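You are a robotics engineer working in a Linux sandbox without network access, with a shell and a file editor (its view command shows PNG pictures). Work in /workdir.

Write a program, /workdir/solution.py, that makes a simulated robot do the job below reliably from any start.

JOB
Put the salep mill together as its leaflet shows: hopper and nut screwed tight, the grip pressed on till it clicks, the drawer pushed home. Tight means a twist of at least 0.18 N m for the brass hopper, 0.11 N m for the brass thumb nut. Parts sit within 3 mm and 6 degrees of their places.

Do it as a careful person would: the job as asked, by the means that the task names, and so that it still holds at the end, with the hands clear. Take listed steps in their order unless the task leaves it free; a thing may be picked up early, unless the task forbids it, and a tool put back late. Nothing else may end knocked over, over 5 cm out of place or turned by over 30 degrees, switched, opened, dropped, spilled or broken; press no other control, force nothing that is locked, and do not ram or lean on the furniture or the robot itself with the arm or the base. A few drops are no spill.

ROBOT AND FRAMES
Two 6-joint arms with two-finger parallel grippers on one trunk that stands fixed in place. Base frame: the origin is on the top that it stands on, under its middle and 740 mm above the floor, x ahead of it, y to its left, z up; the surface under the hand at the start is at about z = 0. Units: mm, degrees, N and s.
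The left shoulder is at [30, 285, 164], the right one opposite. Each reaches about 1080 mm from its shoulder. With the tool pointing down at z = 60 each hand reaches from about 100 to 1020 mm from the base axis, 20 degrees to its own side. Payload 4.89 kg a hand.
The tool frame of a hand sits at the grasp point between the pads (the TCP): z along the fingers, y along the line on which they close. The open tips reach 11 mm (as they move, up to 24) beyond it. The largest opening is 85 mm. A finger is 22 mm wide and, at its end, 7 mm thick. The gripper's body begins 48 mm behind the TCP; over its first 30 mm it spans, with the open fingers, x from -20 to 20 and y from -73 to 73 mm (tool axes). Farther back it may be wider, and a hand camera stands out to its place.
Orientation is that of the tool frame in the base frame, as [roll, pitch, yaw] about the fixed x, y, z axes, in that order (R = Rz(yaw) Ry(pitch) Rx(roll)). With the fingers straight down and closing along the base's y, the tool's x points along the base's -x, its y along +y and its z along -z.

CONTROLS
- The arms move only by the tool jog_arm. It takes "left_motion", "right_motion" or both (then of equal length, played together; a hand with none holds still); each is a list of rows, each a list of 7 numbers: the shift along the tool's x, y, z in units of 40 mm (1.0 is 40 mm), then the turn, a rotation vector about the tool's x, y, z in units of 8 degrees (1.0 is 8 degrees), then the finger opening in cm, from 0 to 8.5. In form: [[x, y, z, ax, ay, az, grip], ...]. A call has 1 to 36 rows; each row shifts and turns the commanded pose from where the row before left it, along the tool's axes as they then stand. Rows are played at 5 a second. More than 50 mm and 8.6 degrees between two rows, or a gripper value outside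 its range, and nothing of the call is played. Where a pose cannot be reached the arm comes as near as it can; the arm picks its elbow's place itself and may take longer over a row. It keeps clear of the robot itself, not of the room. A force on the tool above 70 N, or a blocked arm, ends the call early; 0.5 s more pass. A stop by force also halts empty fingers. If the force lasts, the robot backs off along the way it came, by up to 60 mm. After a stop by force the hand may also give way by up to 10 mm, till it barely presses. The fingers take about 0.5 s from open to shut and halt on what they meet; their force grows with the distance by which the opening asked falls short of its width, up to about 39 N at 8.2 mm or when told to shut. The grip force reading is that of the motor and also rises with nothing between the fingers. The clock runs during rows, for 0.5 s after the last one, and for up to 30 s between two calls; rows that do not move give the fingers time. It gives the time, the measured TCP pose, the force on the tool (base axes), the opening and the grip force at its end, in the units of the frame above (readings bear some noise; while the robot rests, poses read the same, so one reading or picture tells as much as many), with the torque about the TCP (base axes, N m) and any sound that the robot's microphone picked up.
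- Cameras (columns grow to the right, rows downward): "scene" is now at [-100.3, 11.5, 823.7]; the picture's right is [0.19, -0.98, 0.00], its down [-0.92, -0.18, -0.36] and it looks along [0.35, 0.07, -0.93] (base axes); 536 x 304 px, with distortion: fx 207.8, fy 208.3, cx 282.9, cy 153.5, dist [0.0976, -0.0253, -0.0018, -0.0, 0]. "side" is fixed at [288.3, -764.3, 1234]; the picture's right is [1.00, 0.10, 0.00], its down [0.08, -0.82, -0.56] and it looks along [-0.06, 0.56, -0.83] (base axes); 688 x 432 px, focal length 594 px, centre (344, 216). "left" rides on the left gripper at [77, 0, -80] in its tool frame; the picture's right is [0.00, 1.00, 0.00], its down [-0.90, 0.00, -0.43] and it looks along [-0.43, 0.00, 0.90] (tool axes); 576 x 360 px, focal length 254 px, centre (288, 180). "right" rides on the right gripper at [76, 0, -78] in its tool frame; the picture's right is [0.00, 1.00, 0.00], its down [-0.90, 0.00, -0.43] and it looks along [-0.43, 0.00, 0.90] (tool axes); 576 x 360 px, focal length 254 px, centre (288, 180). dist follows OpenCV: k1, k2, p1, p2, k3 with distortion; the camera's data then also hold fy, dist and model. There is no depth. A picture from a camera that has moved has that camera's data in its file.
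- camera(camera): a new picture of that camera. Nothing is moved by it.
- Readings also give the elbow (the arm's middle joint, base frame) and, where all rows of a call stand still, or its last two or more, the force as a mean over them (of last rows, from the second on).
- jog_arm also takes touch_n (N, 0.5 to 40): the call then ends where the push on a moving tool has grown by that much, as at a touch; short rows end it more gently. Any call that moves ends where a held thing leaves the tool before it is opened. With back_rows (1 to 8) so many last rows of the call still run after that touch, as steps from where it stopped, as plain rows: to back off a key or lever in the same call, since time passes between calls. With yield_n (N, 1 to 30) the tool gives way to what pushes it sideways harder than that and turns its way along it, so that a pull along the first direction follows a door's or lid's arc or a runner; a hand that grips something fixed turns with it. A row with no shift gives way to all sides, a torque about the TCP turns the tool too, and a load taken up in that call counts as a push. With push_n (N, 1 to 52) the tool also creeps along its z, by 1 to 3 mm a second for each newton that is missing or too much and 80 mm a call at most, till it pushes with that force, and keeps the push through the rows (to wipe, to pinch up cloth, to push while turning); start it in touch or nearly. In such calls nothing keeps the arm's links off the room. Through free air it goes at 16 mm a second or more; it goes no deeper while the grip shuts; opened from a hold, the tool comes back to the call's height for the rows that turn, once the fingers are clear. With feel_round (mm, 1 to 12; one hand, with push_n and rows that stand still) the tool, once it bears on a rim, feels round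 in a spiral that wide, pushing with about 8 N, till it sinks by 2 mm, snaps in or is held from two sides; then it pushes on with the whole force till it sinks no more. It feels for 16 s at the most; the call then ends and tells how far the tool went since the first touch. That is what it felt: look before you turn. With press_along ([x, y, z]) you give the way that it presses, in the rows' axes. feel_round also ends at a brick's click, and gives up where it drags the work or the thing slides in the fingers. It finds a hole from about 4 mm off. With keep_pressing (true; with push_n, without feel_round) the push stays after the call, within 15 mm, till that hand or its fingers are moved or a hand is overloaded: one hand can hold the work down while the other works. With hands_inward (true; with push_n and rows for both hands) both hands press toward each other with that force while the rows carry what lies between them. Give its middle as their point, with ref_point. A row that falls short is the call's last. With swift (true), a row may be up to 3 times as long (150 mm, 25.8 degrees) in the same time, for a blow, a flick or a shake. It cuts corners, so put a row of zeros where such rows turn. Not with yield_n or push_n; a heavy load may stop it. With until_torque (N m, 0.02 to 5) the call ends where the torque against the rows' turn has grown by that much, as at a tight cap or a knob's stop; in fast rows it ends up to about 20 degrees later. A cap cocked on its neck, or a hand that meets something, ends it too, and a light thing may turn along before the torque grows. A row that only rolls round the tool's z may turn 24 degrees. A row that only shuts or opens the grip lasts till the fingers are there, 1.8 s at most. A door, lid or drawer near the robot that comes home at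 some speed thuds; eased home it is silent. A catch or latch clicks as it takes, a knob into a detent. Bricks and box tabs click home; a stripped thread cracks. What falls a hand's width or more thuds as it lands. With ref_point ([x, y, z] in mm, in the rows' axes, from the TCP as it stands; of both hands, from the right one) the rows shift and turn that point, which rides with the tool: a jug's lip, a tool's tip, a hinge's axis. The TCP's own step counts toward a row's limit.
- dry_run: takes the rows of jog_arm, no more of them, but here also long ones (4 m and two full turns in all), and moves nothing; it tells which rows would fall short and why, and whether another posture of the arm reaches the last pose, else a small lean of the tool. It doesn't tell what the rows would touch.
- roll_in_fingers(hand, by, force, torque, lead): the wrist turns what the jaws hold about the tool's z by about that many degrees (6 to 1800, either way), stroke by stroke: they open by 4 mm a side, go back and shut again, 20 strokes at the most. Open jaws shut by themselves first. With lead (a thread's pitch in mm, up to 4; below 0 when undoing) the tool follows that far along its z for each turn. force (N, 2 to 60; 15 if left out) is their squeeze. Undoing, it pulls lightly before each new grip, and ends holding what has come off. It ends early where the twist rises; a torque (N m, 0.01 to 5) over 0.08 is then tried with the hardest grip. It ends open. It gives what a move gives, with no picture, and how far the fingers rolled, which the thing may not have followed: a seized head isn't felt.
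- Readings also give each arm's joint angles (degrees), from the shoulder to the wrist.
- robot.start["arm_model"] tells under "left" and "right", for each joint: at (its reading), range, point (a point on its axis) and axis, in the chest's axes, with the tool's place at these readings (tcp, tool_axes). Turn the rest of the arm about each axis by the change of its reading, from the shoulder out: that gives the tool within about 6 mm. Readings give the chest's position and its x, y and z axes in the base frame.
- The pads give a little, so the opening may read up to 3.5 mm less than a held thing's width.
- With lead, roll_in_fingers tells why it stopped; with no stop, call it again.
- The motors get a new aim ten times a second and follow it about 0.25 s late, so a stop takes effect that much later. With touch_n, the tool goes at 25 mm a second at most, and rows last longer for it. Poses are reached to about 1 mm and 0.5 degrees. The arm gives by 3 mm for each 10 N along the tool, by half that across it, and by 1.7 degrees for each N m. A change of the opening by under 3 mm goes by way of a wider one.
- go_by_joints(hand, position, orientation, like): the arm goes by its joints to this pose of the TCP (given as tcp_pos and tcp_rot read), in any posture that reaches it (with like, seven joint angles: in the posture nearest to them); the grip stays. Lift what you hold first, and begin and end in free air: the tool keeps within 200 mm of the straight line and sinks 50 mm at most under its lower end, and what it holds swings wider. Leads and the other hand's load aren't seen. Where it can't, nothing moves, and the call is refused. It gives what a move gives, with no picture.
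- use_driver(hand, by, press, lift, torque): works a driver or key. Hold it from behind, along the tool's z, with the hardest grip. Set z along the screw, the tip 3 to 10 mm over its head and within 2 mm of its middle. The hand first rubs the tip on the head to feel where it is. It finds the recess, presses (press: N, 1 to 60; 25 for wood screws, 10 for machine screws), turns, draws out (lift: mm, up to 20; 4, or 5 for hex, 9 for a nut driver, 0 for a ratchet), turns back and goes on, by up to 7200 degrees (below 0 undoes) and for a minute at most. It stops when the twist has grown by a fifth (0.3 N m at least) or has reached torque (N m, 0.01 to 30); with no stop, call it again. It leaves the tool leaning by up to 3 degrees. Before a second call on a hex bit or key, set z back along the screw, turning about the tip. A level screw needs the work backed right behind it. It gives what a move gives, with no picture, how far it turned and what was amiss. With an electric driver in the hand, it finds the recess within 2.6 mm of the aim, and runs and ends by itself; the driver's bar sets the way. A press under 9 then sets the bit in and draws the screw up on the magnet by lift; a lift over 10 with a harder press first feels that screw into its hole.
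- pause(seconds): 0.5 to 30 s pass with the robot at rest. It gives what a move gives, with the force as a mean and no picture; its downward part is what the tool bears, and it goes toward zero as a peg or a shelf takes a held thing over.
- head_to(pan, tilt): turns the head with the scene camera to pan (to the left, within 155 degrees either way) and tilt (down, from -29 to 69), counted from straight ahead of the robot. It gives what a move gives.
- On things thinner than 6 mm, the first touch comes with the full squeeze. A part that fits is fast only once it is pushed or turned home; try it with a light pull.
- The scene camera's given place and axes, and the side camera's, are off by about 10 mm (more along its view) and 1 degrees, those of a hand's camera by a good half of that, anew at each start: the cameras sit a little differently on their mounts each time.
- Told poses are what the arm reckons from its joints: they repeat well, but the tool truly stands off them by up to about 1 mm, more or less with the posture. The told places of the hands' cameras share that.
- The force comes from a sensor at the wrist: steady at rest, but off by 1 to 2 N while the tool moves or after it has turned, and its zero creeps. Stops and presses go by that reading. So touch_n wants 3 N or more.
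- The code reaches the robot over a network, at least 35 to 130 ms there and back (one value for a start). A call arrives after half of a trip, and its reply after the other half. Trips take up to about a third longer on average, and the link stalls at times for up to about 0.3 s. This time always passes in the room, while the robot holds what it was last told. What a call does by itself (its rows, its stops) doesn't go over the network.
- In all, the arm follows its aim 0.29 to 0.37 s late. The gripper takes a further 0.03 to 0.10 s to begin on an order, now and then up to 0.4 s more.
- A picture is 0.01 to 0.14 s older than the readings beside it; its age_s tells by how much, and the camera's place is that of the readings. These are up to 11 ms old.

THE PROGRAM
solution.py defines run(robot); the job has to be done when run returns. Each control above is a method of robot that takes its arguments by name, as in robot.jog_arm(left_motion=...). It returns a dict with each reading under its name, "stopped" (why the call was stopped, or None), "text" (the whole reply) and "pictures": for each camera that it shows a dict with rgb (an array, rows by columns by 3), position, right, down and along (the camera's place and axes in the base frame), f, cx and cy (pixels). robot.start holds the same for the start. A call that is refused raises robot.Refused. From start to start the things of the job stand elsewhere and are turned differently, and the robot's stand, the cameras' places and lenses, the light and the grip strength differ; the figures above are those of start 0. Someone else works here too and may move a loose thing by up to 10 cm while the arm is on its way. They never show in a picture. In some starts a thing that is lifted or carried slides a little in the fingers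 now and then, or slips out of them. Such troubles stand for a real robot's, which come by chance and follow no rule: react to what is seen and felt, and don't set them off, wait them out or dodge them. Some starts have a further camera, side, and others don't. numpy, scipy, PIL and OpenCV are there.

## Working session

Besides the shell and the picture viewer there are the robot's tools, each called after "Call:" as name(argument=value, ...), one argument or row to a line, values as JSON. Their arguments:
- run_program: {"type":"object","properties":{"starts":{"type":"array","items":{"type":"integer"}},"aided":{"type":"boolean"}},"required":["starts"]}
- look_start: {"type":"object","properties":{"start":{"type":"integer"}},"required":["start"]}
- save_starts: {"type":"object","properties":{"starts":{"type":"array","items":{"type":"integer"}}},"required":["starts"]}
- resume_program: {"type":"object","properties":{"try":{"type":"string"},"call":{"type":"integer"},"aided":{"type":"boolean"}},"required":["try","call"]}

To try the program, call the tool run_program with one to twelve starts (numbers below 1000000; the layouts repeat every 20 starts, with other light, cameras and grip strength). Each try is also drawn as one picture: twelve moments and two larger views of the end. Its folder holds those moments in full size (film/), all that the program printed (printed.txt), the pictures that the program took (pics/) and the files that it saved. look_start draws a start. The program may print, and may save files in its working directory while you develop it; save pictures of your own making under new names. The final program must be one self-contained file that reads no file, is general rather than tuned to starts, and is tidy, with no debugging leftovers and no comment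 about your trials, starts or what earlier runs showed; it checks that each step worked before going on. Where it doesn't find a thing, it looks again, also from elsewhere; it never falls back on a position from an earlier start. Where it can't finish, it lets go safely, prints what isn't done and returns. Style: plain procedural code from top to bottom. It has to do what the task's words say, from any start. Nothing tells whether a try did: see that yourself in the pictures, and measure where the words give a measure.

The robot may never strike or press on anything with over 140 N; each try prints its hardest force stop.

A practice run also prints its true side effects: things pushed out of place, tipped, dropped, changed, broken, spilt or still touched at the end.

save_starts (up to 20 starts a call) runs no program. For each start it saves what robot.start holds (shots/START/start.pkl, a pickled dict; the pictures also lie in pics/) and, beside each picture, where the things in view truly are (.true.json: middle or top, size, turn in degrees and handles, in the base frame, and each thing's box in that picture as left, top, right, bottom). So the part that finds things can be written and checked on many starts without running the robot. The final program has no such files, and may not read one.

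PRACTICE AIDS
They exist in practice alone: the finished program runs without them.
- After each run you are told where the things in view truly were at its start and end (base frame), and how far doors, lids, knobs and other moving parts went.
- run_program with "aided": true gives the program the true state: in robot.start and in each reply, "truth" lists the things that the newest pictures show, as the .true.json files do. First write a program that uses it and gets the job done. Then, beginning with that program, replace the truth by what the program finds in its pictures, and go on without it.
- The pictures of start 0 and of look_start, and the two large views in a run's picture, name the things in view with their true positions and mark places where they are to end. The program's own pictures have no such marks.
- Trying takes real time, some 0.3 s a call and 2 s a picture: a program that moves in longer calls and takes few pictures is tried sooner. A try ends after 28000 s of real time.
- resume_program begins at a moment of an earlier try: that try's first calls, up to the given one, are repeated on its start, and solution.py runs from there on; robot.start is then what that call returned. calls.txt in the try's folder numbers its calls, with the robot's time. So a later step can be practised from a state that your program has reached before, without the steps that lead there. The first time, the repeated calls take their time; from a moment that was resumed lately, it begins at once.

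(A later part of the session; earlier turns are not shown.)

```bash
cd /workdir && cat src/h_plan.py src/j_run.py src/dev.py
```

```text
# ---------------------------------------------------------------- choosing grips and places

YAWS = range(0, 360, 15)
PITCHES = [0, 180] + [side * pitch for pitch in (12, 25, 38, 50, 70, 90, 110, 125, 150) for side in (1, -1)]
GRIPS = dict(   # the point between the pads, the width there, the hand's yaws, how far the tips may reach past it, dislike
    box=[((0, 0, 76), 48.5, YAWS, (4,), 0)],
    drawer=[((0, -26, 24), 57, (270,), (10, 4), 0), ((0, -26, 24), 57, (90,), (10, 4), 0.7),
            ((0, 0, 24), 57, (90, 270), (10,), 0.5), ((0, 26, 24), 57, (90, 270), (10,), 1)]
    + [((x, 0, 28), 3.2, (90, 270), (8,), 5) for x in (-26.8, 26.8)]
    + [((x, y, 28), 3.2, (0, 180), (4,), 5) for x in (-10, 10) for y in (-42.8, 42.8)],
    spindle=[((0, 0, 66), 12, YAWS, (8,), 0), ((0, 0, 48), 12, YAWS, (3, 0), 0.5)],
    ring=[((0, 0, 16), 39.2, YAWS, (8, 2), 0), ((0, 0, 5), 39.2, YAWS, (4,), 2)],
    hopper=[((0, 0, 42), 57.8, YAWS, (10,), 0), ((0, 0, 15), 57.8, YAWS, (8,), 2)],
    cover=[((0, 0, 17.3), 20, YAWS, (3.6, 0), 0), ((0, 0, 8), 58, YAWS, (5, 1), 1.5)],
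    crank=[((-1, 0, 4.5), 22.1, (0, 15, 165, 180, 195, 345), (2.9,), 0), ((28, 0, 6.5), 11.4, (0, 180), (4.7, 2), 2),
           ((48, 0, 6.5), 11.4, (0, 180), (4.7, 2), 4), ((CRANK_THROW, 0, 19), 7.9, YAWS, (7,), 7)],
    nut=[((0, 0, 8.6), 25.7, YAWS, (4.6, 1), 0)],
    grip=[((0, 0, 19), 23.7, YAWS, (8, 2), 0)])
END_GRIPS = dict(   # for a part on its side, from its foot to its top: the point between the pads, the width, the tips' reach
    drawer=((0, 0, 16.8), 33.6, -14), ring=((0, 0, 10), 20, -2), hopper=((0, 0, 27.5), 55, -12), crank=((28, 0, 4.8), 7.7, 3),
    nut=((0, 0, 10.2), 20.5, 5), grip=((0, 0, 16.2), 32.5, 5))
LEANS = dict(   # the leans in which a part may be put down, the best first: it stays so, or falls on its foot or its side
    drawer=(0, 30, 50, 68, 90), spindle=(96.5, 60), ring=(0, 20, 40, 70, 90), hopper=(0, 20, 35, 75, 90), cover=(0, 30, 50, 66),
    crank=(0, 35, 55, 70), nut=(0, 20, 70, 90), grip=(0, 12, 75, 90))


@functools.lru_cache(maxsize=None)
def grasps_of(name):
    """(dislike, the tool's pose in the thing's frame, width) for each grip that touches it with the pads alone."""
    grips = [(dislike + abs(pitch - 2) / 12 + 0.2 * (depths[0] - depth), turn(z=yaw) @ turn(y=pitch), point, width, depth)
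             for point, width, yaws, depths, dislike in GRIPS[name] for yaw, pitch, depth in itertools.product(yaws, PITCHES, depths)]
    if name in END_GRIPS:
        grips += [(9, turn(z=yaw) @ turn(x=roll), *END_GRIPS[name]) for yaw in YAWS for roll in (90, -90)]
    grasps = [(dislike + abs(aside) / 3, shift(*point) @ lean @ DOWN @ shift(aside, 0, depth - tip_reach(width)), width)
              for dislike, lean, point, width, depth in grips for aside in (0, 7, -7) if depth or not aside]
    return [(dislike, grasp, width) for dislike, grasp, width in sorted(grasps, key=lambda grasp: grasp[0])
            if box_gaps(hand_boxes(width + 3), apply(inv(grasp), THINGS[name]["point"])).min() > 0.4]


def judge(hand, *groups, other_pose=None):
    """A function that gives the worst strain on a way of tool poses that is entered from above."""
    room, known = surroundings(hand, *groups, other_pose=other_pose), {}

    def cost(way, opening):
        spins = [posture_at(hand, pose)[5] for pose in way] if len(way) > 1 else []
        worst = np.inf if (np.abs(np.diff(spins)) > 180).any() else 0.0
        for pose in way + [shift(z=110) @ way[0]]:
            key = np.rint(50 * pose + 0.123).tobytes(), opening
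            if worst < np.inf and key not in known:
                known[key] = strain(hand, pose, opening, room) + staleness(hand, pose, balked)
            worst = max(worst, known.get(key, np.inf))
        return worst

    return cost


def best_way(cost, ways, grasp, opening):
    """The cost and the number of the easiest of a thing's ways, when it is held by a grasp."""
    return min(((cost([pose @ grasp for pose in way], opening), k) for k, way in enumerate(ways)), default=(np.inf, 0))


def choose_grasp(name, ways_for):
    """The best (hand, grasp, width) for taking a thing and leading it along one of ways_for(grasp, width), or None."""
    best, lowest = None, np.inf
    if name in ROUND and tilt(world[name]) > 3:
        world[name] = world[name] @ turn(z=heading(world[name][2]))
    for hand in HANDS:
        taking, leading = judge(hand, around(name), [(name, world[name])]), judge(hand, around(name))
        for dislike, grasp, width in grasps_of(name):
            tool = world[name] @ grasp
            if dislike + 2 < lowest and abs(tool[2, 1]) < 0.35 and tool[2, 2] < -0.4:
                cost = dislike + 3 * abs(tool[2, 1]) + taking([tool], width + SLACK)
                if cost + 1 < lowest:
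                    cost += best_way(leading, ways_for(grasp, width), grasp, width + SLACK)[0]
                    best, lowest = ((hand, grasp, width), cost) if cost < lowest else (best, lowest)
    return best


def choose_way(hand, ways):
    """The number of the best way for what the hand holds, or None."""
    _, in_hand, width = held[hand]
    cost, number = best_way(judge(hand, around()), ways, inv(in_hand), width + SLACK)
    return number if cost < np.inf else None


def at_box(ways):
    return [[world["box"] @ pose for pose in way] for way in ways]


def lane_gap(box, points):
    """How near some points come to the room that the drawer and the hand need before the box."""
    lane = np.array([[(-31, 0, 21), (31, 56, 60)], [(-48, 0, 34), (48, 40, 80)], [(-74, 0, 78), (74, 50, 130)]])
    return box_gaps(lane, apply(inv(box @ shift(y=-110)), points))


def free_spots(name, pose):
    """A few level spots near a pose with room for a part, each with the headings from which a leaning hand gets there."""
    spots, half = np.mgrid[160:500:15, -400:401:15, 0:1].reshape(3, -1).T.astype(float), 0.85 * THINGS[name]["radius"]
    room = cKDTree(cloud(around(name))[:, :2]).query(spots[:, :2])[0] - half
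    if "drawer" not in mill:
        room = np.minimum(room, lane_gap(world["box"], spots + 80 * UP) + 25 - half)
    uneven = np.ptp(ground(spots[:, None] + np.c_[arc(half + 12), np.zeros(SIDES)]), axis=1)
    cramped = np.maximum(290 - cdist(spots[:, :2], [shoulder(hand)[:2, 3] for hand in HANDS]).min(axis=1), 0)
    cost = (np.linalg.norm(spots - pose[:3, 3], axis=1) + np.abs(spots[:, 0] - 320) + 80 * uneven + 20 * cramped
            - np.where(room > 10, 8 * np.minimum(room, 50), -np.inf))
    chosen, spots[:, 2], judges = [], ground(spots), [judge(hand, around(name)) for hand in HANDS]
    while len(chosen) < 4 and cost.min() < np.inf:
        spot = spots[cost.argmin()]
        yaws = [yaw for yaw in YAWS for way in [[shift(*spot + 35 * UP) @ turn(z=yaw) @ turn(y=pitch) @ DOWN for pitch in (25, 50)]]
                if min(one([tool @ turn(z=spin) for tool in way], 40) for one in judges for spin in (0, 180)) < 4.5]
        chosen += [(spot, yaws)] * (len(yaws) > 2)
        cost[(np.linalg.norm(spots - spot, axis=1) < 70) | (cost > cost.min() + 600) & bool(chosen)] = np.inf
    return chosen


def placings(name, spots, lean, grasp, width):
    """Ways to put a part down at some free spots, leaning so that the hand comes more upright."""
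    stance = turn(y=lean) @ turn(z=-heading(grasp[:, 2]) * (lean > 0)) @ shift(*-THINGS[name]["middle"])
    foot, fingers = apply(stance, THINGS[name]["point"])[:, 2].min(), apply(stance @ grasp, hand_corners(width + SLACK))[:, 2].min()
    height = np.clip(3 - fingers, -foot, 8 - foot)
    return [[shift(*spot + height * UP) @ turn(z=yaw) @ stance] for spot, yaws in spots for yaw in (yaws if lean >= 60 else YAWS)
            if (stance @ grasp)[2, 2] < -0.4]


def grasp_for_moving(name):
    """The best (hand, grasp, width) for putting a part down elsewhere, as upright as can be, or None."""
    spots = free_spots(name, world[name])
    for lean in LEANS[name] + (tilt(world[name]),):
        choice = choose_grasp(name, functools.partial(placings, name, spots, lean))
        if choice:
            return choice


def in_the_way(name):
    """A part near by without which the named one could be taken, or None."""
    for other, pose in around(name):
        if other in PARTS and apart(pose, world[name])[0] < 150:
            del world[other]
            choice, world[other] = grasp_for_moving(name), pose
            if choice:
                return other


def roomier_places():
    """Ways to shift the box, the shortest first, after which its drawer's lane is clear of all that can't be set aside."""
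    box, fixed = world["box"], cloud([(name, world[name]) for name in BOARDS + ("leaflet", "spindle") if name in world])
    others, foot = cloud(around("box")), np.array([[(-70, 0, 0), (70, 70, 90)]])
    rim = THINGS["box"]["point"][THINGS["box"]["point"][:, 2] < 1] * 1.06
    moves = sorted(itertools.product(range(-96, 97, 8), range(-96, 97, 8), range(-88, 89, 8)),
                   key=lambda m: max(np.hypot(*m[:2]) / 50, abs(m[2]) / 30) + 0.002 * np.abs(m).sum())
    for x, y, yaw in moves:
        way = [nudged(box, share * np.array([x, y, 0, 0, 0, yaw])) for share in (1, 0.5)]
        if (lane_gap(way[0], CAMERA_POST[:, :3]) > CAMERA_POST[:, 3]).all() and lane_gap(way[0], fixed).min() > 5 + 3 * any((x, y, yaw)):
            if not any((x, y, yaw)) or all(ground(apply(pose, rim), "box").max() == 0
                                           and box_gaps(foot, apply(inv(pose), others)).min() > 5 for pose in way):
                yield way


# ---------------------------------------------------------------- the job

STEPS = [("find the parts", take_stock), ("slide the drawer in", slide_drawer_in), ("push the drawer home", push_drawer_home),
         ("stand the spindle in the box", insert, "spindle"), ("seat the ring burr", insert, "ring"),
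         ("set the hopper on", insert, "hopper"), ("screw the hopper tight", tighten_hopper),
         ("put the cover on", insert, "cover"), ("put the crank on", insert, "crank"), ("set the nut on", insert, "nut"),
         ("screw the nut tight", tighten_nut), ("turn the crank to the side", swing_crank),
         ("press the grip on", insert, "grip"), ("see that the drawer is still home", push_drawer_home)]
TRIES = 20


def clear_hands(keep_load=False):
    """Get both hands up; where both are at the mill, the upper one leaves first."""
    upper, lower = sorted(HANDS, key=lambda hand: -aims[hand][2, 3])
    for hand in (upper, lower):
        if hand in held:
            rise(hand)
        else:
            let_go(hand)
        park(upper)
    search("box")
    for hand in [] if keep_load else list(held):
        put_down(hand)


def attempt(robot, step, *arguments):
    """Do a step, starting afresh after each setback and with a new grip after every third; returns whether it got done."""
    with_load = 0
    for count in range(TRIES):
        try:
            if count:
                clear_hands(keep_load=with_load < 3)
            step(*arguments)
            balked.clear()
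            return True
        except (Setback, robot.Refused) as trouble:
            print(f"Setback: {trouble}.")
            with_load = with_load % 3 + 1 if held else 0
            if step is not take_stock and count % 2:
                lost["box"] = apply(world["box"], (0, 0, 40))
    return False


def run(robot):
    link.update(robot=robot, readings=robot.start, clicks=0)
    for hand in HANDS:
        aims[hand], jaws[hand] = tool_pose(hand), min(opening_of(hand), 85)
        move(hand, shift(z=max(0, 340 - aims[hand][2, 3])) @ aims[hand], pace=30, rest=0)
    left = list(STEPS)
    while left and attempt(robot, *left[0][1:]):
        left.pop(0)
    attempt(robot, clear_hands)
    for hand in HANDS:
        attempt(robot, park, hand)
    print("Not done: " + "; ".join(step[0] for step in left) + "." if left else "The mill is put together.")


# ================================================================ development only
import pickle,time,traceback
NAMES={'box':'mill box','spindle':'burr spindle','ring':'ring burr','hopper':'brass hopper','cover':'hopper cover','nut':'brass thumb nut','grip':'wooden grip','crank':'mill crank','drawer':'powder drawer'}
CENTRE={'box':(0,0,40),'spindle':(0,0,53),'ring':(0,0,10),'hopper':(0,0,27.5),'cover':(0,0,11),'nut':(0,0,10.25),'grip':(0,0,16.25),'crank':(35,0,12.5),'drawer':(0,-9,17)}
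TRUTH={};VIEWS=[];STATES={};LOG=open('log.txt','w')
def say(*a): print('#',*a,file=LOG,flush=True)
def brief(T): return 'None' if T is None else f'{np.round(T[:3,3],1).tolist()} y{heading(T[:3,0]):.1f} t{tilt(T):.1f}'
def err(n,P):
    t=TRUTH.get(NAMES.get(n))
    return '' if not t or P is None else f" ERR {np.round(apply(P,CENTRE[n])-t['centre'],1).tolist()} true y{t['yaw']} t{t['tilt']}"
class Spy:
    def __init__(self,robot):
        self.robot=robot;self.start=robot.start;self.Refused=robot.Refused;self.n=0;self.t=0;self.note(robot.start)
    def note(self,r):
        for t in r.get('truth') or []:
            o=TRUTH.get(t['name']);TRUTH[t['name']]=t
            n=[k for k in world if NAMES.get(k)==t['name']]
            if o and n and np.linalg.norm(np.subtract(o['centre'],t['centre']))>8 and np.linalg.norm(apply(world[n[0]],CENTRE[n[0]])-t['centre'])>8: say('TRULY MOVED',t['name'],o['centre'],o['yaw'],t['centre'],t['yaw'],t['tilt'])
    def __getattr__(self,name):
        def f(**kw):
            self.n+=1
            r=getattr(self.robot,name)(**kw);self.t=r.get('time_s') or self.t
            h=kw.get('hand') or ('left' if 'left_motion' in kw else 'right')
            opts=' '.join(f'{k[:5]}={len(v) if k.endswith("motion") else v}' for k,v in kw.items() if k!='press_along')
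            extra=[l[:110] for l in r['text'].split('\n') if not l.startswith(('left_','right_','left joints','right joints','chest','head','time_s','taken'))]
            print(self.n,name[:4],opts,self.t,*[r.get(h+k,'') for k in('_tcp_pos','_tcp_rot','_ft_force','_wrist_torque','_opening','_finger_force')],(extra or '') if name!='camera' else f'view {len(VIEWS)}',file=LOG,flush=True)
            self.note(r)
            if name=='camera': self.pic=r
            return r
        return f
def spy_on(name,text):
    inner=globals()[name]
    def outer(*a,**k):
        t=time.process_time();r=inner(*a,**k);t=time.process_time()-t;x=text(r,*a)
        if x is not None: say(name,x,f'({t:.0f}s)' if t>3 else '')
        return r
    globals()[name]=outer
_look,_attempt,_run=look,attempt,run
def look(hand):
    v=_look(hand)
    VIEWS.append({**{k:x for k,x in v.items() if k not in('image','clues')},'rgb':link['robot'].pic['pictures'][hand]['rgb'],'truth':dict(TRUTH),'call':link['robot'].n,'mounts':dict(mounts),'world':dict(world),'mill':dict(mill),'by':[f.name for f in traceback.extract_stack()[-4:-1]]})
    return v
def attempt(robot,step,*a):
    say('STEP',step.__name__,*a,'call',robot.n,'t',robot.t)
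    STATES[robot.n]=pickle.dumps(dict(step=(step.__name__,)+a,world=world,mill=mill,lost=lost,mounts=mounts,aims=aims,jaws=jaws,held=held))
    return _attempt(robot,step,*a)
class Setback(Exception):
    def __init__(self,m): super().__init__(m);say('SETBACK',m,{k:v for k,v in LAST.items() if k in m} or '')
LAST={}
_refine=refine
def refine(n,g,v):
    r=_refine(n,g,v);LAST.setdefault(n,[]).append(round(float(r[1]),2));return r
_fit=fit
def fit(n,*a,**k):
    r=_fit(n,*a,**k);LAST['fit']=LAST.get('fit',[])[-1:]+[round(float(r[1]),2)];return r
_check=check_load
def check_load(h,v):
    b=held[h][1]
    try: _check(h,v)
    finally: d=held[h][1];say('load',held[h][0],LAST['fit'],(d-b)[:3,3].round(1).tolist(),rotvec(d@inv(b)).round(1).tolist(),err(held[h][0],v['tool']@d))
spy_on('spot',lambda r,n,*a:(LAST.pop(n,0),f'{n} {brief(r[0])} {r[1]:.2f}'+err(n,r[0]))[1])
spy_on('follow',lambda r,n,*a:f'{n} {LAST.pop(n,0)} d{r:.1f} {brief(world[n])}'+err(n,world[n]))
spy_on('fit_mount',lambda r,h,*a:f'{h} {(inv(NOMINAL_MOUNT)@mounts[h])[:3,3].round(1)} {r[1].round(2)}')
spy_on('face_front',lambda r,*a:brief(world['box'])+err('box',world['box']))
spy_on('choose_grasp',lambda r,n,*a:f'{n} {r[0]} {brief(r[1])} {posture_at(r[0],world[n]@r[1]).round()}' if r else None)
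spy_on('height_over',lambda r,h,s:brief(inv(s)@tool_pose(h)@held[h][1]))
spy_on('sight_box',lambda r,*a:brief(r)+f" {LAST['fit'][-1]}")
spy_on('sight_part',lambda r,n,*a:None if n=='drawer' else f'{n} {brief(r[0])} {r[1]:.2f}')
spy_on('sight_drawer',lambda r,*a:f'{r:.1f}'+err('drawer',world['box']@mill['drawer']))
spy_on('twist_tight',lambda r,*a:r)
DROP=0;TODROP={}
_pick=pick
def pick(n,c):
    h=_pick(n,c);rng=TODROP.setdefault('rng',np.random.default_rng(int(abs(link['robot'].start['left_tcp_pos'][0])*10)+DROP))
    L=TODROP.setdefault('L',list(rng.choice(['drawer','ring','hopper','cover','crank','nut','grip'],DROP,replace=False)))
    if n in L:
        L.remove(n);rise(h);room=surroundings(h,around())
        for _ in range(50):
            a=rng.uniform(0,360);P=raised(nudged(aims[h],np.r_[0,0,0,arc(rng.uniform(45,60),a,a,1)[0],0]),85,load_of(h))
            if strain(h,P,85,room)<np.inf: move(h,P,pace=30);break
        say('INJECT',n);call('jog_arm',**{h+'_motion':[[0]*6+[8.5]]*4+[[0]*7]*4});move(h)
    return h
spy_on('drag_clear',lambda r,n:n)
spy_on('put_down',lambda r,h:' '.join(f'{n} {brief(world[n])}' for n in lost if n in world))
def report():
    T=TRUTH
    if len(T)<9: return
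    B=shift(*T['mill box']['centre'])@turn(z=T['mill box']['yaw'])@shift(z=-40);o=[]
    for n in PARTS:
        t=T[NAMES[n]];S=turn(z=T['mill crank']['yaw']-T['mill box']['yaw'])@SEATS[n] if n in('crank','grip') else SEATS[n]
        o.append(f"{n[:3]} {np.linalg.norm(apply(B@S,CENTRE[n])-t['centre']):.1f}/{t['tilt']}")
    say('REPORT',*o,'crank dir',wrap(T['mill crank']['yaw']-T['mill box']['yaw']))
def run(robot):
    robot=Spy(robot)
    try:
        if RESUME is None: return _run(robot)
        S=pickle.loads(RESUME);link.update(robot=robot,readings=robot.start,clicks=0)
        for k in('world','lost','mounts','aims','jaws','held'): globals()[k].update(S[k])
        for n,p in S['mill'].items(): add_to_mill(n,p)
        for st in STEPS[[(s[1].__name__,)+s[2:] for s in STEPS].index(S['step']):][:COUNT]:
            if not attempt(robot,*st[1:]): break
    except Exception: say(traceback.format_exc());print(traceback.format_exc()[-600:])
    finally: report();say('cpu',time.process_time());pickle.dump(VIEWS,open('views.pkl','wb'));pickle.dump(STATES,open('states.pkl','wb'))
```

```bash
cd /workdir && cat src/i_skills.py
```

```text
# ---------------------------------------------------------------- taking and putting down

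def come_down(hand, goal):
    """Lower the hand to a pose, feeling for the last of the way."""
    if aims[hand][2, 3] > goal[2, 3] + 50:
        reach(hand, shift(z=aims[hand][2, 3] - goal[2, 3] - 5) @ goal, shift(z=40) @ goal, rest=0)
    reach(hand, shift(z=0.8 * (aims[hand][2, 3] - goal[2, 3])) @ goal, goal, pace=5, touch_n=6)


def take(name, hand, grasp, width):
    """Shut the hand on a thing, having looked that it is still there."""
    travel(hand, world[name] @ grasp, width + SLACK)
    if review(look(hand), name) > 12:
        raise Setback(f"the {name} or a thing near it has moved")
    goal = world[name] @ grasp
    clear = apply(world[name], THINGS[name]["point"])[:, 2].max() - apply(goal, hand_corners(width))[:, 2].min() + 15
    if aims[hand][2, 3] > goal[2, 3] + max(clear, 35) + 15:
        reach(hand, shift(z=max(clear, 35)) @ goal)
        if follow(name, look(hand)) > 12:
            raise Setback(f"the {name} has moved")
    come_down(hand, world[name] @ grasp)
    in_hand = inv(tool_pose(hand)) @ world[name]
    set_jaws(hand, 0)
    if not -4.5 < opening_of(hand) - width < 2.5:
        balked.append((hand, aims[hand]))
        lost[name] = apply(world[name], THINGS[name]["middle"])
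        raise Setback(f"the fingers missed the {name}")
    return in_hand


def pick(name, choice):
    hand, grasp, width = choice
    held[hand] = name, take(name, hand, grasp, width), width
    del world[name]
    move(hand, shift(z=45) @ aims[hand])
    check_load(hand, look(hand))
    return hand


def check_load(hand, view):
    """Measure how the load sits in the fingers, where it may have slid or tipped between the pads."""
    name, in_hand, width = held[hand]
    own = [dict(view, tool=np.eye(4), held=[])]
    pose, score = fit(name, in_hand, own, [0.7, 0.7, 0.4, 0.5, 0.7, 1], (4, 3, 2, 2))
    slides = [(0, 0, 0)] + [(x, z, angle) for x in (-5, 0, 5) for z in (0, 6) for angle in (-12, 0, 12)] * bool(score < FOUND)
    slid, better = max((fit(name, shift(x, 0, z + 15) @ turn(y=angle) @ shift(z=-15) @ in_hand, own, [5, 0.7, 5, 0.5, 10, 1],
                            (10, 7, 5, 3, 2, 2)) for x, z, angle in slides), key=lambda found: found[1])
    held[hand] = name, slid if better > score + 0.05 else pose, width
    if max(score, better) < STILL:
        raise Setback(f"the {name} sits askew in the fingers")


def let_go(hand):
    """Open the fingers and rise clear."""
    if hand in held:
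        name, in_hand, width = held.pop(hand)
        world[name] = tool_pose(hand) @ in_hand
        set_jaws(hand, width + SLACK)
    elif jaws[hand] == 0 and opening_of(hand) > 1:
        set_jaws(hand, opening_of(hand) + SLACK)
    rise(hand)


def put_down(hand):
    """Set the load down at a free spot, as upright as the grip allows."""
    name, in_hand, width = held[hand]
    spots = free_spots(name, aims[hand])
    for lean in LEANS[name] + (180 - tilt(in_hand),):
        ways = placings(name, spots, lean, inv(in_hand), width)
        number = choose_way(hand, ways)
        if number is not None:
            goal = ways[number][0] @ inv(in_hand)
            travel(hand, goal)
            come_down(hand, shift(z=30) @ goal)
            if not move(hand, shift(z=5) @ goal, pace=4, rest=0, touch_n=5):
                move(hand, shift(z=-1.5) @ goal, pace=1.5, touch_n=4)
            let_go(hand)
            lost[name] = apply(world[name], THINGS[name]["middle"])
            return
    raise Setback(f"there is no place to put the {name} down")


def set_aside(name):
    """Move a part to a free spot; returns whether it could be taken."""
    search(name)
    choice = grasp_for_moving(name)
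    if choice:
        put_down(pick(name, choice))
    return bool(choice)


def drag_clear(name):
    """With the shut finger tips on its top, draw a part a little away from what hems it in."""
    points = apply(world[name], THINGS[name]["skin"])
    top = points[np.argmax(points[:, 2] - 0.05 * np.linalg.norm(points - points.mean(axis=0), axis=1))]
    floor = top * (1, 1, 0) + np.mgrid[-120:121:4, -120:121:4, 0:1].reshape(3, -1).T
    feet = [apply(shoulder(hand), np.c_[arc(75), np.zeros(SIDES)]) for hand in HANDS] + [np.c_[arc(60), np.zeros(SIDES)]]
    walls = cKDTree(np.vstack([cloud(around(name)), floor[ground(floor) > points[:, 2].min() + 5], *feet])[:, :2])
    step = min(arc(10, 0, 330, 12), key=lambda step: np.sum(1 / (walls.query(points[:, :2] + step)[0] + 5) ** 2))
    ways = [[shift(*share * step, 6 + pitch / 6) @ shift(*top) @ turn(z=heading(step) + yaw) @ turn(y=pitch) @ turn(z=spin) @ DOWN
             @ shift(z=-tip_reach(0)) for share in (-0.7, 1.8)] for yaw in YAWS[::3] for pitch in (0, 25, 45) for spin in (0, 180)]
    (cost, number), hand = min((best_way(judge(hand, around(name)), ways, np.eye(4), 0), hand) for hand in HANDS)
    if cost == np.inf:
        raise Setback(f"the {name} lies out of reach")
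    start, end = ways[number]
    travel(hand, start, 0)
    lost[name] = top
    come_down(hand, start)
    move(hand, shift(z=-18) @ start, pace=1.2, touch_n=3)
    move(hand, end @ inv(start) @ aims[hand], pace=2)
    rise(hand)


def get_hold(name, ways):
    """Take a part so that it can be led along one of its ways, first moving it or a neighbour if need be."""
    for hand in list(held):
        if held[hand][0] == name and choose_way(hand, at_box(ways)) is not None:
            return hand
        put_down(hand)
    for _ in range(4):
        search(name)
        choice = choose_grasp(name, lambda *_: at_box(ways))
        if choice:
            return pick(name, choice)
        if not set_aside(name):
            neighbour = in_the_way(name)
            if not (neighbour and set_aside(neighbour)):
                drag_clear(name)
    raise Setback(f"no grip on the {name} lets it be fitted")


def fetch(name, ways):
    """Bring a part to above the start of one of its ways (in the box's frame). Returns the hand and that way."""
    hand = get_hold(name, ways)
    for _ in range(3):
        number = choose_way(hand, at_box(ways))
        if number is None:
            break
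        travel(hand, world["box"] @ ways[number][0] @ inv(held[hand][1]))
        view, in_hand = look(hand), held[hand][1]
        check_load(hand, view)
        if review(dict(view, held=load_of(hand)), "box") < 12 and max(apart(in_hand, held[hand][1])) < 4:
            return hand, ways[number]
    raise Setback(f"the {name} can't be brought to its place as it is held")


# ---------------------------------------------------------------- fitting the parts

SEATS = dict(drawer=shift(0, -5, 22), spindle=shift(z=58.6), ring=shift(z=70), hopper=shift(z=70), cover=shift(z=118.9),
             crank=shift(z=143.5), nut=shift(z=152), grip=shift(CRANK_THROW, 0, 151.5))
DROPS = dict(   # heights over its seat: where a part is about to meet its close fit, and where the hand leaves it
    spindle=(15, 0), ring=(13, 2.5), hopper=(14, 4.4), cover=(22, 0), crank=(24, 0), nut=(17, 6.8), grip=(21, 0))
THREADS = dict(  # pitch and twist for running a part down; then twist, step and downward push for tightening it
    hopper=(2.0, 0.07, 0.29, 1.2, 16), nut=(1.0, 0.18, 0.17, 3.0, 2))


def add_to_mill(name, seat):
    """Make a fitted part a piece of the box's shape."""
    world.pop(name, None)
    lost.pop(name, None)
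    mill[name] = seat
    solids = [dict(solid, pose=place @ solid["pose"]) for part, place in mill.items() for solid in SOLIDS[part]]
    THINGS["box"] = shape(SOLIDS["box"] + solids, *GRAIN["box"])
    sketch.cache_clear()


def sight_box(view):
    """The box's pose as closely as one picture tells it, with the arm's own small errors taken in."""
    follow("box", view)
    return fit("box", world["box"], [view], [2, 2, 0.7, 0.15, 0.15, 2], (3, 2, 2), around("box"))[0]


def sight_part(name, expected, view, box):
    """A part's pose in the box's frame as a picture shows it near where it is expected, and how well that fits."""
    others = [("bare box", box)] + [(part, box @ place) for part, place in mill.items() if part != name]
    spread = [4, 4, 0.5, 0.5, 0.5, 4] if name == "drawer" else [0.7, 0.7, 3, 2, 2, 4]
    pose, score = fit(name, box @ expected, [view], spread, (6, 4, 3, 2, 2), others)
    return inv(box) @ pose, score


def view_of_box(point):
    """A picture of a point of the box's frame."""
    views = look_at(apply(world["box"], point), 220)
    if not views:
        raise Setback("there is no room to look at the box")
    return views[0]


def work_at_box(ways, opening, hands=HANDS, other_pose=None):
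    """Bring an empty hand down to the start of the easiest of some tool ways (box's frame). Returns the hand and way."""
    (cost, number), hand = min((best_way(judge(hand, around("box"), [("box", world["box"])], other_pose=other_pose),
                                         at_box(ways), np.eye(4), opening), hand) for hand in hands)
    if cost == np.inf:
        raise Setback("there is no room for the hand at the box")
    travel(hand, world["box"] @ ways[number][0], opening, alone=other_pose is None)
    if review(look(hand), "box") > 6:
        raise Setback("the box or a thing near it has moved")
    come_down(hand, world["box"] @ ways[number][0])
    return hand, ways[number]


def make_room():
    """Clear the lane before the box: shift the box if it faces something that stays put, and move parts aside."""
    for way in itertools.islice(roomier_places(), 10):
        if max(apart(way[0], world["box"])) < 1:
            break
        choice = choose_grasp("box", lambda *_: [way])
        if choice:
            hand, in_hand = choice[0], take("box", *choice)
            lift = shift(z=2.5)
            reach(hand, lift @ aims[hand], lift @ way[0] @ inv(in_hand), way[0] @ inv(in_hand), pace=4)
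            world["box"] = way[0]
            let_go(hand)
            follow("box", look(hand))
            break
    for name, pose in around("box", "drawer", "leaflet", *BOARDS):
        if lane_gap(world["box"], cloud([(name, pose)])).min() < 3:
            set_aside(name)


def slide_drawer_in():
    if not held:
        make_room()
    hand, (outside, inside) = fetch("drawer", [[shift(0, out, 2) @ SEATS["drawer"] for out in (-98, -46)]])
    come_down(hand, world["box"] @ outside @ inv(held[hand][1]))
    view = look(hand)
    check_load(hand, view)
    if follow("box", view) > 6:
        raise Setback("the box has moved")
    outside, goal = (world["box"] @ pose @ inv(held[hand][1]) for pose in (outside, inside))
    move(hand, outside, goal, pace=4, touch_n=5)
    if apart(tool_pose(hand), goal)[0] > 6 or not move(hand, shift(z=-7) @ goal, pace=1.2, touch_n=3):
        move(hand, outside, pace=6)
        raise Setback("the drawer missed its opening")
    let_go(hand)
    add_to_mill("drawer", shift(z=-2) @ inside)


def sight_drawer(view):
    """Measure how far the drawer stands out of the box."""
    box = sight_box(view)
    pose, score = max((sight_part("drawer", shift(y=-out) @ SEATS["drawer"], view, box) for out in range(0, 60, 5)),
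                      key=lambda found: found[1])
    if score < STILL:
        balked.append((view["hand"], view["tool"]))
        raise Setback("the drawer is not to be seen in the box")
    add_to_mill("drawer", pose)
    return SEATS["drawer"][1, 3] - pose[1, 3]


def push_drawer_home():
    """Push on the knob with shut fingers till the drawer is seen to be home."""
    view, knob = view_of_box((0, -70, 39)), SEATS["drawer"] @ shift(0, -62, 11)
    for _ in range(3):
        out = sight_drawer(view)
        if out < 1.8:
            return
        ends = [knob @ turn(x=lean) @ shift(y=-half) @ turn(z=yaw) @ DOWN @ shift(z=-tip_reach(0))
                for lean in (0, 20, 35) for yaw, half in ((90, 11), (270, 11), (0, 13), (180, 13))]
        body = cloud([("bare box", np.eye(4))] + [part for part in mill.items() if part[0] != "drawer"])
        hand, (start,) = work_at_box([[shift(y=-out - 8) @ end] for end in ends
                                      if box_gaps(hand_boxes(0), apply(inv(end), body)).min() > 3], 0)
        move(hand, world["box"] @ shift(y=out + 3) @ start, pace=4, rest=0, touch_n=5)
        move(hand, world["box"] @ shift(y=out + 15) @ start, pace=1.2, touch_n=4)
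        move(hand, world["box"] @ shift(y=out) @ start, rest=0)
        rise(hand)
        view = look(hand)
    raise Setback("the drawer does not go home")


def height_over(hand, seat):
    return (inv(seat) @ tool_pose(hand) @ held[hand][1])[2, 3]


def press(hand, force, *goals, **options):
    """Bear down with a force, standing still or going through some poses."""
    move(hand, *goals, rest=1 if goals else 5, push_n=force, press_along=(-aims[hand][2, :3]).tolist(), **options)
    aims[hand] = tool_pose(hand)


def turn_till_it_drops(hand, seat, depth, strokes):
    """Bear lightly on the load and turn it to and fro about its own axis till it sinks to a depth."""
    for stroke in strokes:
        if height_over(hand, seat) < depth:
            return
        in_hand = held[hand][1]
        press(hand, 4, *(aims[hand] @ in_hand @ turn(z=angle) @ inv(in_hand) for angle in np.linspace(0, stroke, 9)[1:]))


def check_seat(name, expected, seat, rest, view):
    """See that a part stands on its seat or at most rest above it; returns how far it is turned on it."""
    for _ in range(3):
        pose, score = sight_part(name, expected, view, sight_box(view))
        off = inv(seat) @ pose
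        if score > STILL and np.hypot(*off[:2, 3]) < 3 and off[2, 3] < 3 + rest and tilt(off) < 6:
            return heading(off[:, 0])
        balked.append((view["hand"], view["tool"]))
        view = view_of_box(apply(seat, THINGS[name]["middle"]))
    raise Setback(f"the {name} does not sit in its seat")


def insert(name):
    """Lower a part into its seat from above, feeling for the fit where it catches."""
    entry, rest = DROPS[name]
    seat = SEATS[name] if name != "grip" else turn(z=heading(mill["crank"][:, 0])) @ SEATS[name]
    sweep = (0, 70) if name == "crank" else (0,)
    hand, way = fetch(name, [[shift(z=rest) @ seat @ turn(z=yaw + extra) for extra in sweep]
                             for yaw in ((0, 180) if name == "ring" else YAWS)])
    seat, above = shift(z=-rest) @ way[0], shift(z=entry)
    come_down(hand, above @ world["box"] @ seat @ inv(held[hand][1]))
    view, before = look(hand), world["box"]
    check_load(hand, view)
    box = sight_box(view)
    if apart(box, before)[0] > 4:
        raise Setback("the box has moved")
    if name == "grip":
        seat[:2, 3] = apply(sight_part("crank", mill["crank"], view, box)[0], (CRANK_THROW, 0, 20))[:2]
    goal, link["clicks"] = box @ seat @ inv(held[hand][1]), 0
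    move(hand, above @ goal)
    settle(hand, above @ goal, held[hand][1][:3, 3])
    move(hand, shift(z=rest - 1.5) @ goal, pace=1.5, touch_n=5)
    if height_over(hand, box @ seat) > rest + (11 if name == "crank" else 2):
        press(hand, 8, feel_round=3)
    turn_till_it_drops(hand, box @ seat, rest + 2, dict(crank=[14] * 5 + [-14] * 5, ring=[12, -12, -12]).get(name, []))
    if name != "ring":
        press(hand, 8)
    if name == "grip" and not link["clicks"] and height_over(hand, box @ seat) < 6:
        press(hand, 15)
    if not (link["clicks"] if name == "grip" else -3.5 < height_over(hand, box @ seat) - rest < 2):
        balked.append((hand, aims[hand]))
        raise Setback(f"the {name} did not go home in its seat")
    let_go(hand)
    lost[name] = world[name][:3, 3]
    rest *= name in THREADS
    expected = inv(box) @ world[name]
    expected[2, 3] = seat[2, 3] + rest
    add_to_mill(name, shift(z=rest) @ seat @ turn(z=check_seat(name, expected, seat, rest, look(hand))))


def axis_ways(name, angles):
    """Ways for the hand to grip a fitted part from straight above and turn it clockwise by some angles."""
    (_, _, height), width, _, depths, _ = GRIPS[name][0]
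    grip = shift(z=mill[name][2, 3] + height - depths[0] + tip_reach(width))
    return [[grip @ turn(z=yaw - angle) @ DOWN for angle in angles] for yaw in YAWS], width + SLACK


def twist_tight(hand, torque, step, push):
    """Grip what lies between the fingers and turn it in small steps; returns whether it stood up to the torque."""
    idle, twists = twist_on(hand), [0.0] * 4
    set_jaws(hand, 0)
    press(hand, push)
    while len(twists) < 28 and np.median(twists[-4:]) < torque:
        move(hand, aims[hand] @ turn(z=step if twists[-1] < torque else step / 3), rest=2, push_n=push)
        twists.append(twist_on(hand) - idle)
    press(hand, 1)
    set_jaws(hand, opening_of(hand) + SLACK)
    return max(np.median(twists[-4:]), np.median(twists[-12:]) / 0.8) >= torque


def screw_tight(name, hands=HANDS, other_pose=None):
    """Run a part down its thread and tighten it. Returns the hand that did so."""
    pitch, snug, *tightening = THREADS[name]
    hand, way = work_at_box(*axis_ways(name, (0, -40, 60, 120, 180)), hands, other_pose)
    start = world["box"] @ way[0]
    lowest = start[2, 3] - (mill[name][2, 3] - SEATS[name][2, 3])
    set_jaws(hand, 0)
    if abs(opening_of(hand) - GRIPS[name][0][1]) > 4.5:
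        raise Setback(f"the fingers missed the {name}")
    press(hand, 5)
    for _ in range(6):
        stopped = call("roll_in_fingers", hand=hand, by=860, force=10, torque=snug, lead=pitch)
        aims[hand], jaws[hand] = tool_pose(hand), opening_of(hand)
        if stopped and "twist" not in stopped:
            raise Setback(f"turning the {name} failed: {stopped}")
        start[:3, 3] = *aims[hand][:2, 3], max(aims[hand][2, 3], lowest)
        mill[name] = shift(z=start[2, 3] - lowest) @ SEATS[name]
        turned = wrap(heading(start[:, 0]) - heading(aims[hand][:, 0]) - 80) + 80
        reach(hand, start @ turn(z=turned / 2), start)
        if stopped and twist_tight(hand, *tightening):
            rise(hand)
            add_to_mill(name, SEATS[name])
            return hand
    raise Setback(f"the {name} does not come tight")


def tighten_hopper():
    check_seat("hopper", SEATS["hopper"], SEATS["hopper"], 0, look(screw_tight("hopper")))


def tighten_nut():
    """Stand one hand's fingers in the crank's way, so that the spindle can't turn along, and screw the nut tight."""
    stops = [[turn(z=side + yaw - heading(world["box"][:, 0])) @ shift(CRANK_THROW, 0, 147) @ turn(y=55) @ DOWN
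              @ turn(z=180) @ shift(z=6 - tip_reach(0))] for side in (90, -90) for yaw in range(-60, 61, 15)]
    holder, _ = work_at_box(stops, 0)
    park(screw_tight("nut", [OTHER[holder]], aims[holder]))
    move(holder, aims[holder] @ shift(z=-35))
    check_seat("nut", SEATS["nut"], SEATS["nut"], 0, view_of_box((0, 0, 160)))


def sight_crank(view):
    """Measure where the crank points; returns that as an angle from the box's x axis."""
    box = sight_box(view)
    pose = best_turn("crank", box @ SEATS["crank"] @ turn(y=1.5), [view], [("nut", box @ mill["nut"])], range(0, 360, 2))
    pose, score = sight_part("crank", inv(box) @ pose, view, box)
    if score < STILL:
        balked.append((view["hand"], view["tool"]))
        raise Setback("the crank is not to be seen")
    add_to_mill("crank", SEATS["crank"] @ turn(z=heading(pose[:, 0])) @ turn(y=1.5))
    return heading(pose[:, 0])


def swing_crank():
    """Turn the spindle forward, by its nut, till the crank points to the side as on the leaflet."""
    view = view_of_box((0, 0, 175))
    for _ in range(4):
        angle = (sight_crank(view) + 20) % 360 - 20
        if abs(angle) < 3:
            return
        hand, way = work_at_box(*axis_ways("nut", np.linspace(0, min(angle, 270), 4)))
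        set_jaws(hand, 0)
        move(hand, *(world["box"] @ pose for pose in way[1:]))
        let_go(hand)
        view = look(hand)
    sight_crank(view)
```

```bash
cd /workdir && cat tmp/loads.py tmp/lib.py tmp/u.py tmp/ed.py tmp/lg.py tmp/pics.py; ls runs | tail -30
```

```text
import sys,re,glob,numpy as np,collections
C=collections.Counter()
for f in sorted(sum([glob.glob(f'/workdir/runs/{int(r):03d}_start*/log.txt') for r in sys.argv[1:]],[])):
    g='';o=[];k=0
    for l in open(f):
        if l.startswith('# choose_grasp') and 'None' not in l: g=re.search(r' y(\S+) t(\S+)',l);g=f'y{float(g[1]):.0f}p{180-float(g[2]):.0f}';k=0
        if 'view ' in l: v=l.split()[-1]
        m=re.match(r'# load (\w+) (\[.*?\]) (\[.*?\]) (\[.*?\])  ERR (\[.*?\]) true \S+ t(\d+)',l)
        if m:
            C[m[1]]+=1;s,d,r,e=[np.array(eval(m[i])) for i in(2,3,4,5)];k+=1
            if max(np.linalg.norm(d),np.linalg.norm(r)/1.5,np.linalg.norm(e)/1.8)>1.5 and k<4: o.append(f"{m[1][:3]}{v}#{k} {g} s{s.max():.2f} d{np.linalg.norm(d):.0f}/{np.linalg.norm(r):.0f} e{np.linalg.norm(e):.0f}")
    if o: print(f.split('/')[-2],'; '.join(o[:14]))
print(C)
import sys,os;sys.path.insert(0,'/workdir/tmp')
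from u import *
for f in sorted(glob.glob('/workdir/src/[a-k]_*.py')): exec(compile(open(f).read(),f,'exec'))
NAMES={'box':'mill box','spindle':'burr spindle','ring':'ring burr','hopper':'brass hopper','cover':'hopper cover','nut':'brass thumb nut','grip':'wooden grip','crank':'mill crank','drawer':'powder drawer','leaflet':'mill leaflet','left board':'burr board','right board':'crank board'}
CENTRE={'box':(0,0,40),'spindle':(0,0,53),'ring':(0,0,10),'hopper':(0,0,27.5),'cover':(0,0,11),'nut':(0,0,10.25),'grip':(0,0,16.25),'crank':(35,0,12.5),'drawer':(0,-9,17),'leaflet':(0,0,133),'left board':(0,0,16),'right board':(0,0,16)}
def tp(truth,n):
    t=truth[NAMES[n]]
    return shift(*t['centre'])@turn(0,0,t['yaw']+(90 if n=='leaflet' or 'board' in n else 0))@shift(*-np.array(CENTRE[n],float))
def brief(T): return f'{np.round(T[:3,3],1).tolist()} yaw {heading(T[:3,0]):.1f} tilt {tilt(T):.1f}'
def rectify(v,P,u0,u1,w0,w1,k=2,grid=20):
    U,W=np.meshgrid(np.arange(u0,u1,1/k),np.arange(w0,w1,1/k))
    im=np.ascontiguousarray(sample(v['rgb'],project(v,inv(camera_pose(v))@P,np.dstack([U,W,0*U])),cv2.INTER_CUBIC))
    if grid:
      for a in range(int(np.ceil(u0/grid))*grid,u1,grid):
        for b in range(int(np.ceil(w0/grid))*grid,w1,grid): cv2.drawMarker(im,(int((a-u0)*k),int((b-w0)*k)),(255,0,0) if a and b else (0,255,255),cv2.MARKER_CROSS,4)
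    return im
import pickle,numpy as np,cv2,glob,json
from PIL import Image
def montage(ims,cols,fn='/workdir/tmp/m.png',labels=None):
    H=max(i.shape[0] for i in ims);W=max(i.shape[1] for i in ims)
    rows=-(-len(ims)//cols)
    o=np.zeros((H*rows,W*cols,3),np.uint8)
    for k,i in enumerate(ims):
        if i.ndim==2: i=np.dstack([i]*3)
        o[k//cols*H:k//cols*H+i.shape[0],k%cols*W:k%cols*W+i.shape[1]]=i
        if labels: cv2.putText(o,str(labels[k]),(k%cols*W+3,k//cols*H+13),0,0.45,(0,255,255),1,cv2.LINE_AA)
    Image.fromarray(o).save(fn)
def load(run,start='*'):
    f=glob.glob(f'/workdir/runs/{run:03d}_start{start}/**/views.pkl',recursive=True)[0]
    V=pickle.load(open(f,'rb'))
    return Lazy(V)
class Lazy(list):
    def __getitem__(s,i):
        if isinstance(i,slice): return [s[k] for k in range(len(s))[i]]
        v=list.__getitem__(s,i);return dict(v,image=v['rgb'].astype(np.float32)+12,clues={})
def survey_views(s):
    for r in (11,12,13):
        if glob.glob(f'/workdir/runs/{r:03d}_start{s}'): return load(r,s)
def sub(fn,a,b):
    fn='/workdir/src/'+fn if '/' not in fn else fn
    s=open(fn).read();assert s.count(a)==1,(fn,a,s.count(a));open(fn,'w').write(s.replace(a,b))
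def put(fn,name,new):
    """replace top-level def `name` by text"""
    import re
    fn='/workdir/src/'+fn
    s=open(fn).read();i=s.index('\ndef '+name+'(')+1
    m=re.search(r'\n\n\n(?=\S)',s[i:]);j=i+m.start() if m else len(s)-1
    open(fn,'w').write(s[:i]+new.strip('\n')+s[j:] if new else s[:i]+s[j+3:])
# lg.py run/start pattern before after [max]
import sys,re
r,s=sys.argv[1].split('/');L=open(f'/workdir/runs/{int(r):03d}_start{s}/log.txt').read().splitlines()
def short(l):
    l=re.sub(r'\(?(left|right) hand\)?:? ?','',l);l=l.replace('the force on the tool changed by as much as was asked','TOUCH').replace('jog_ ','').replace('came camer=','cam ').replace(', ',',').replace('stopped in row','ST')
    l=re.sub(r"; the commanded[^']*",'',l)
    if not l.startswith('#') and '-t' not in sys.argv:
        l=re.sub(r'(\[[^\]]*\]) (\[[^\]]*\]) (\[[^\]]*\]) (\[[^\]]*\])',lambda m:m[1]+' '+re.sub(r'\.\d','',m[2])+' '+m[3],l,count=1)
    return l[:190]
if __name__=='__main__':
  b,a=int(sys.argv[3]),int(sys.argv[4]);last=-1;n=0
  for i,l in enumerate(L):
    if re.search(sys.argv[2],l):
        n+=1
        if len(sys.argv)>5 and sys.argv[5][0]!='-' and str(n) not in sys.argv[5].split(','): continue
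        if i-b>last+1 and a+b: print('--')
        for j in range(max(i-b,last+1),min(len(L),i+a+1)): print(short(L[j]));last=j
# pics.py run/start:name:i,j[:rad] ...  raw + overlay crops
exec(open('/workdir/tmp/show.py').read())
ims=[];L=[];SZ=int(os.environ.get('SZ',250))
for a in sys.argv[1:]:
    rs,n,ii,*rad=a.split(':');V=load(int(rs.split('/')[0]),rs.split('/')[1])
    for i in map(int,ii.split(',')):
        v=V[i];setup(v);w=V[min(i+1,len(V)-1)];W=w['world']
        if v['held'] and v['held'][0][0]==n: P=v['tool']@(w['held'] or v['held'])[0][1]
        elif n in w['mill']: P=W['box']@w['mill'][n]
        else: P=W.get(n,world.get(n))
        if 'T' in rad or P is None: P=shift(*v['truth'][NAMES[n]]['centre'])@shift(*-THINGS[n]['middle'])
        r=[float(x) for x in rad if x.isdigit()]
        ims+=[crop(v,n,P,SZ,not('T' in rad or 'R' in rad),rad=r[0] if r else None)];L+=[f'{rs} {i}']
montage(ims,1000//SZ,labels=L)
012_start2
012_start3
012_start4
012_start5
012_start7
012_start8
012_start9
013_start16
013_start17
013_start18
013_start19
014_start17
015_start0
015_start3
015_start6
015_start9
016_start0
016_start12
016_start13
016_start3
016_start6
016_start9
017_start1
017_start10
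017_start2
017_start4
017_start5
017_start6
017_start7
017_start9
```

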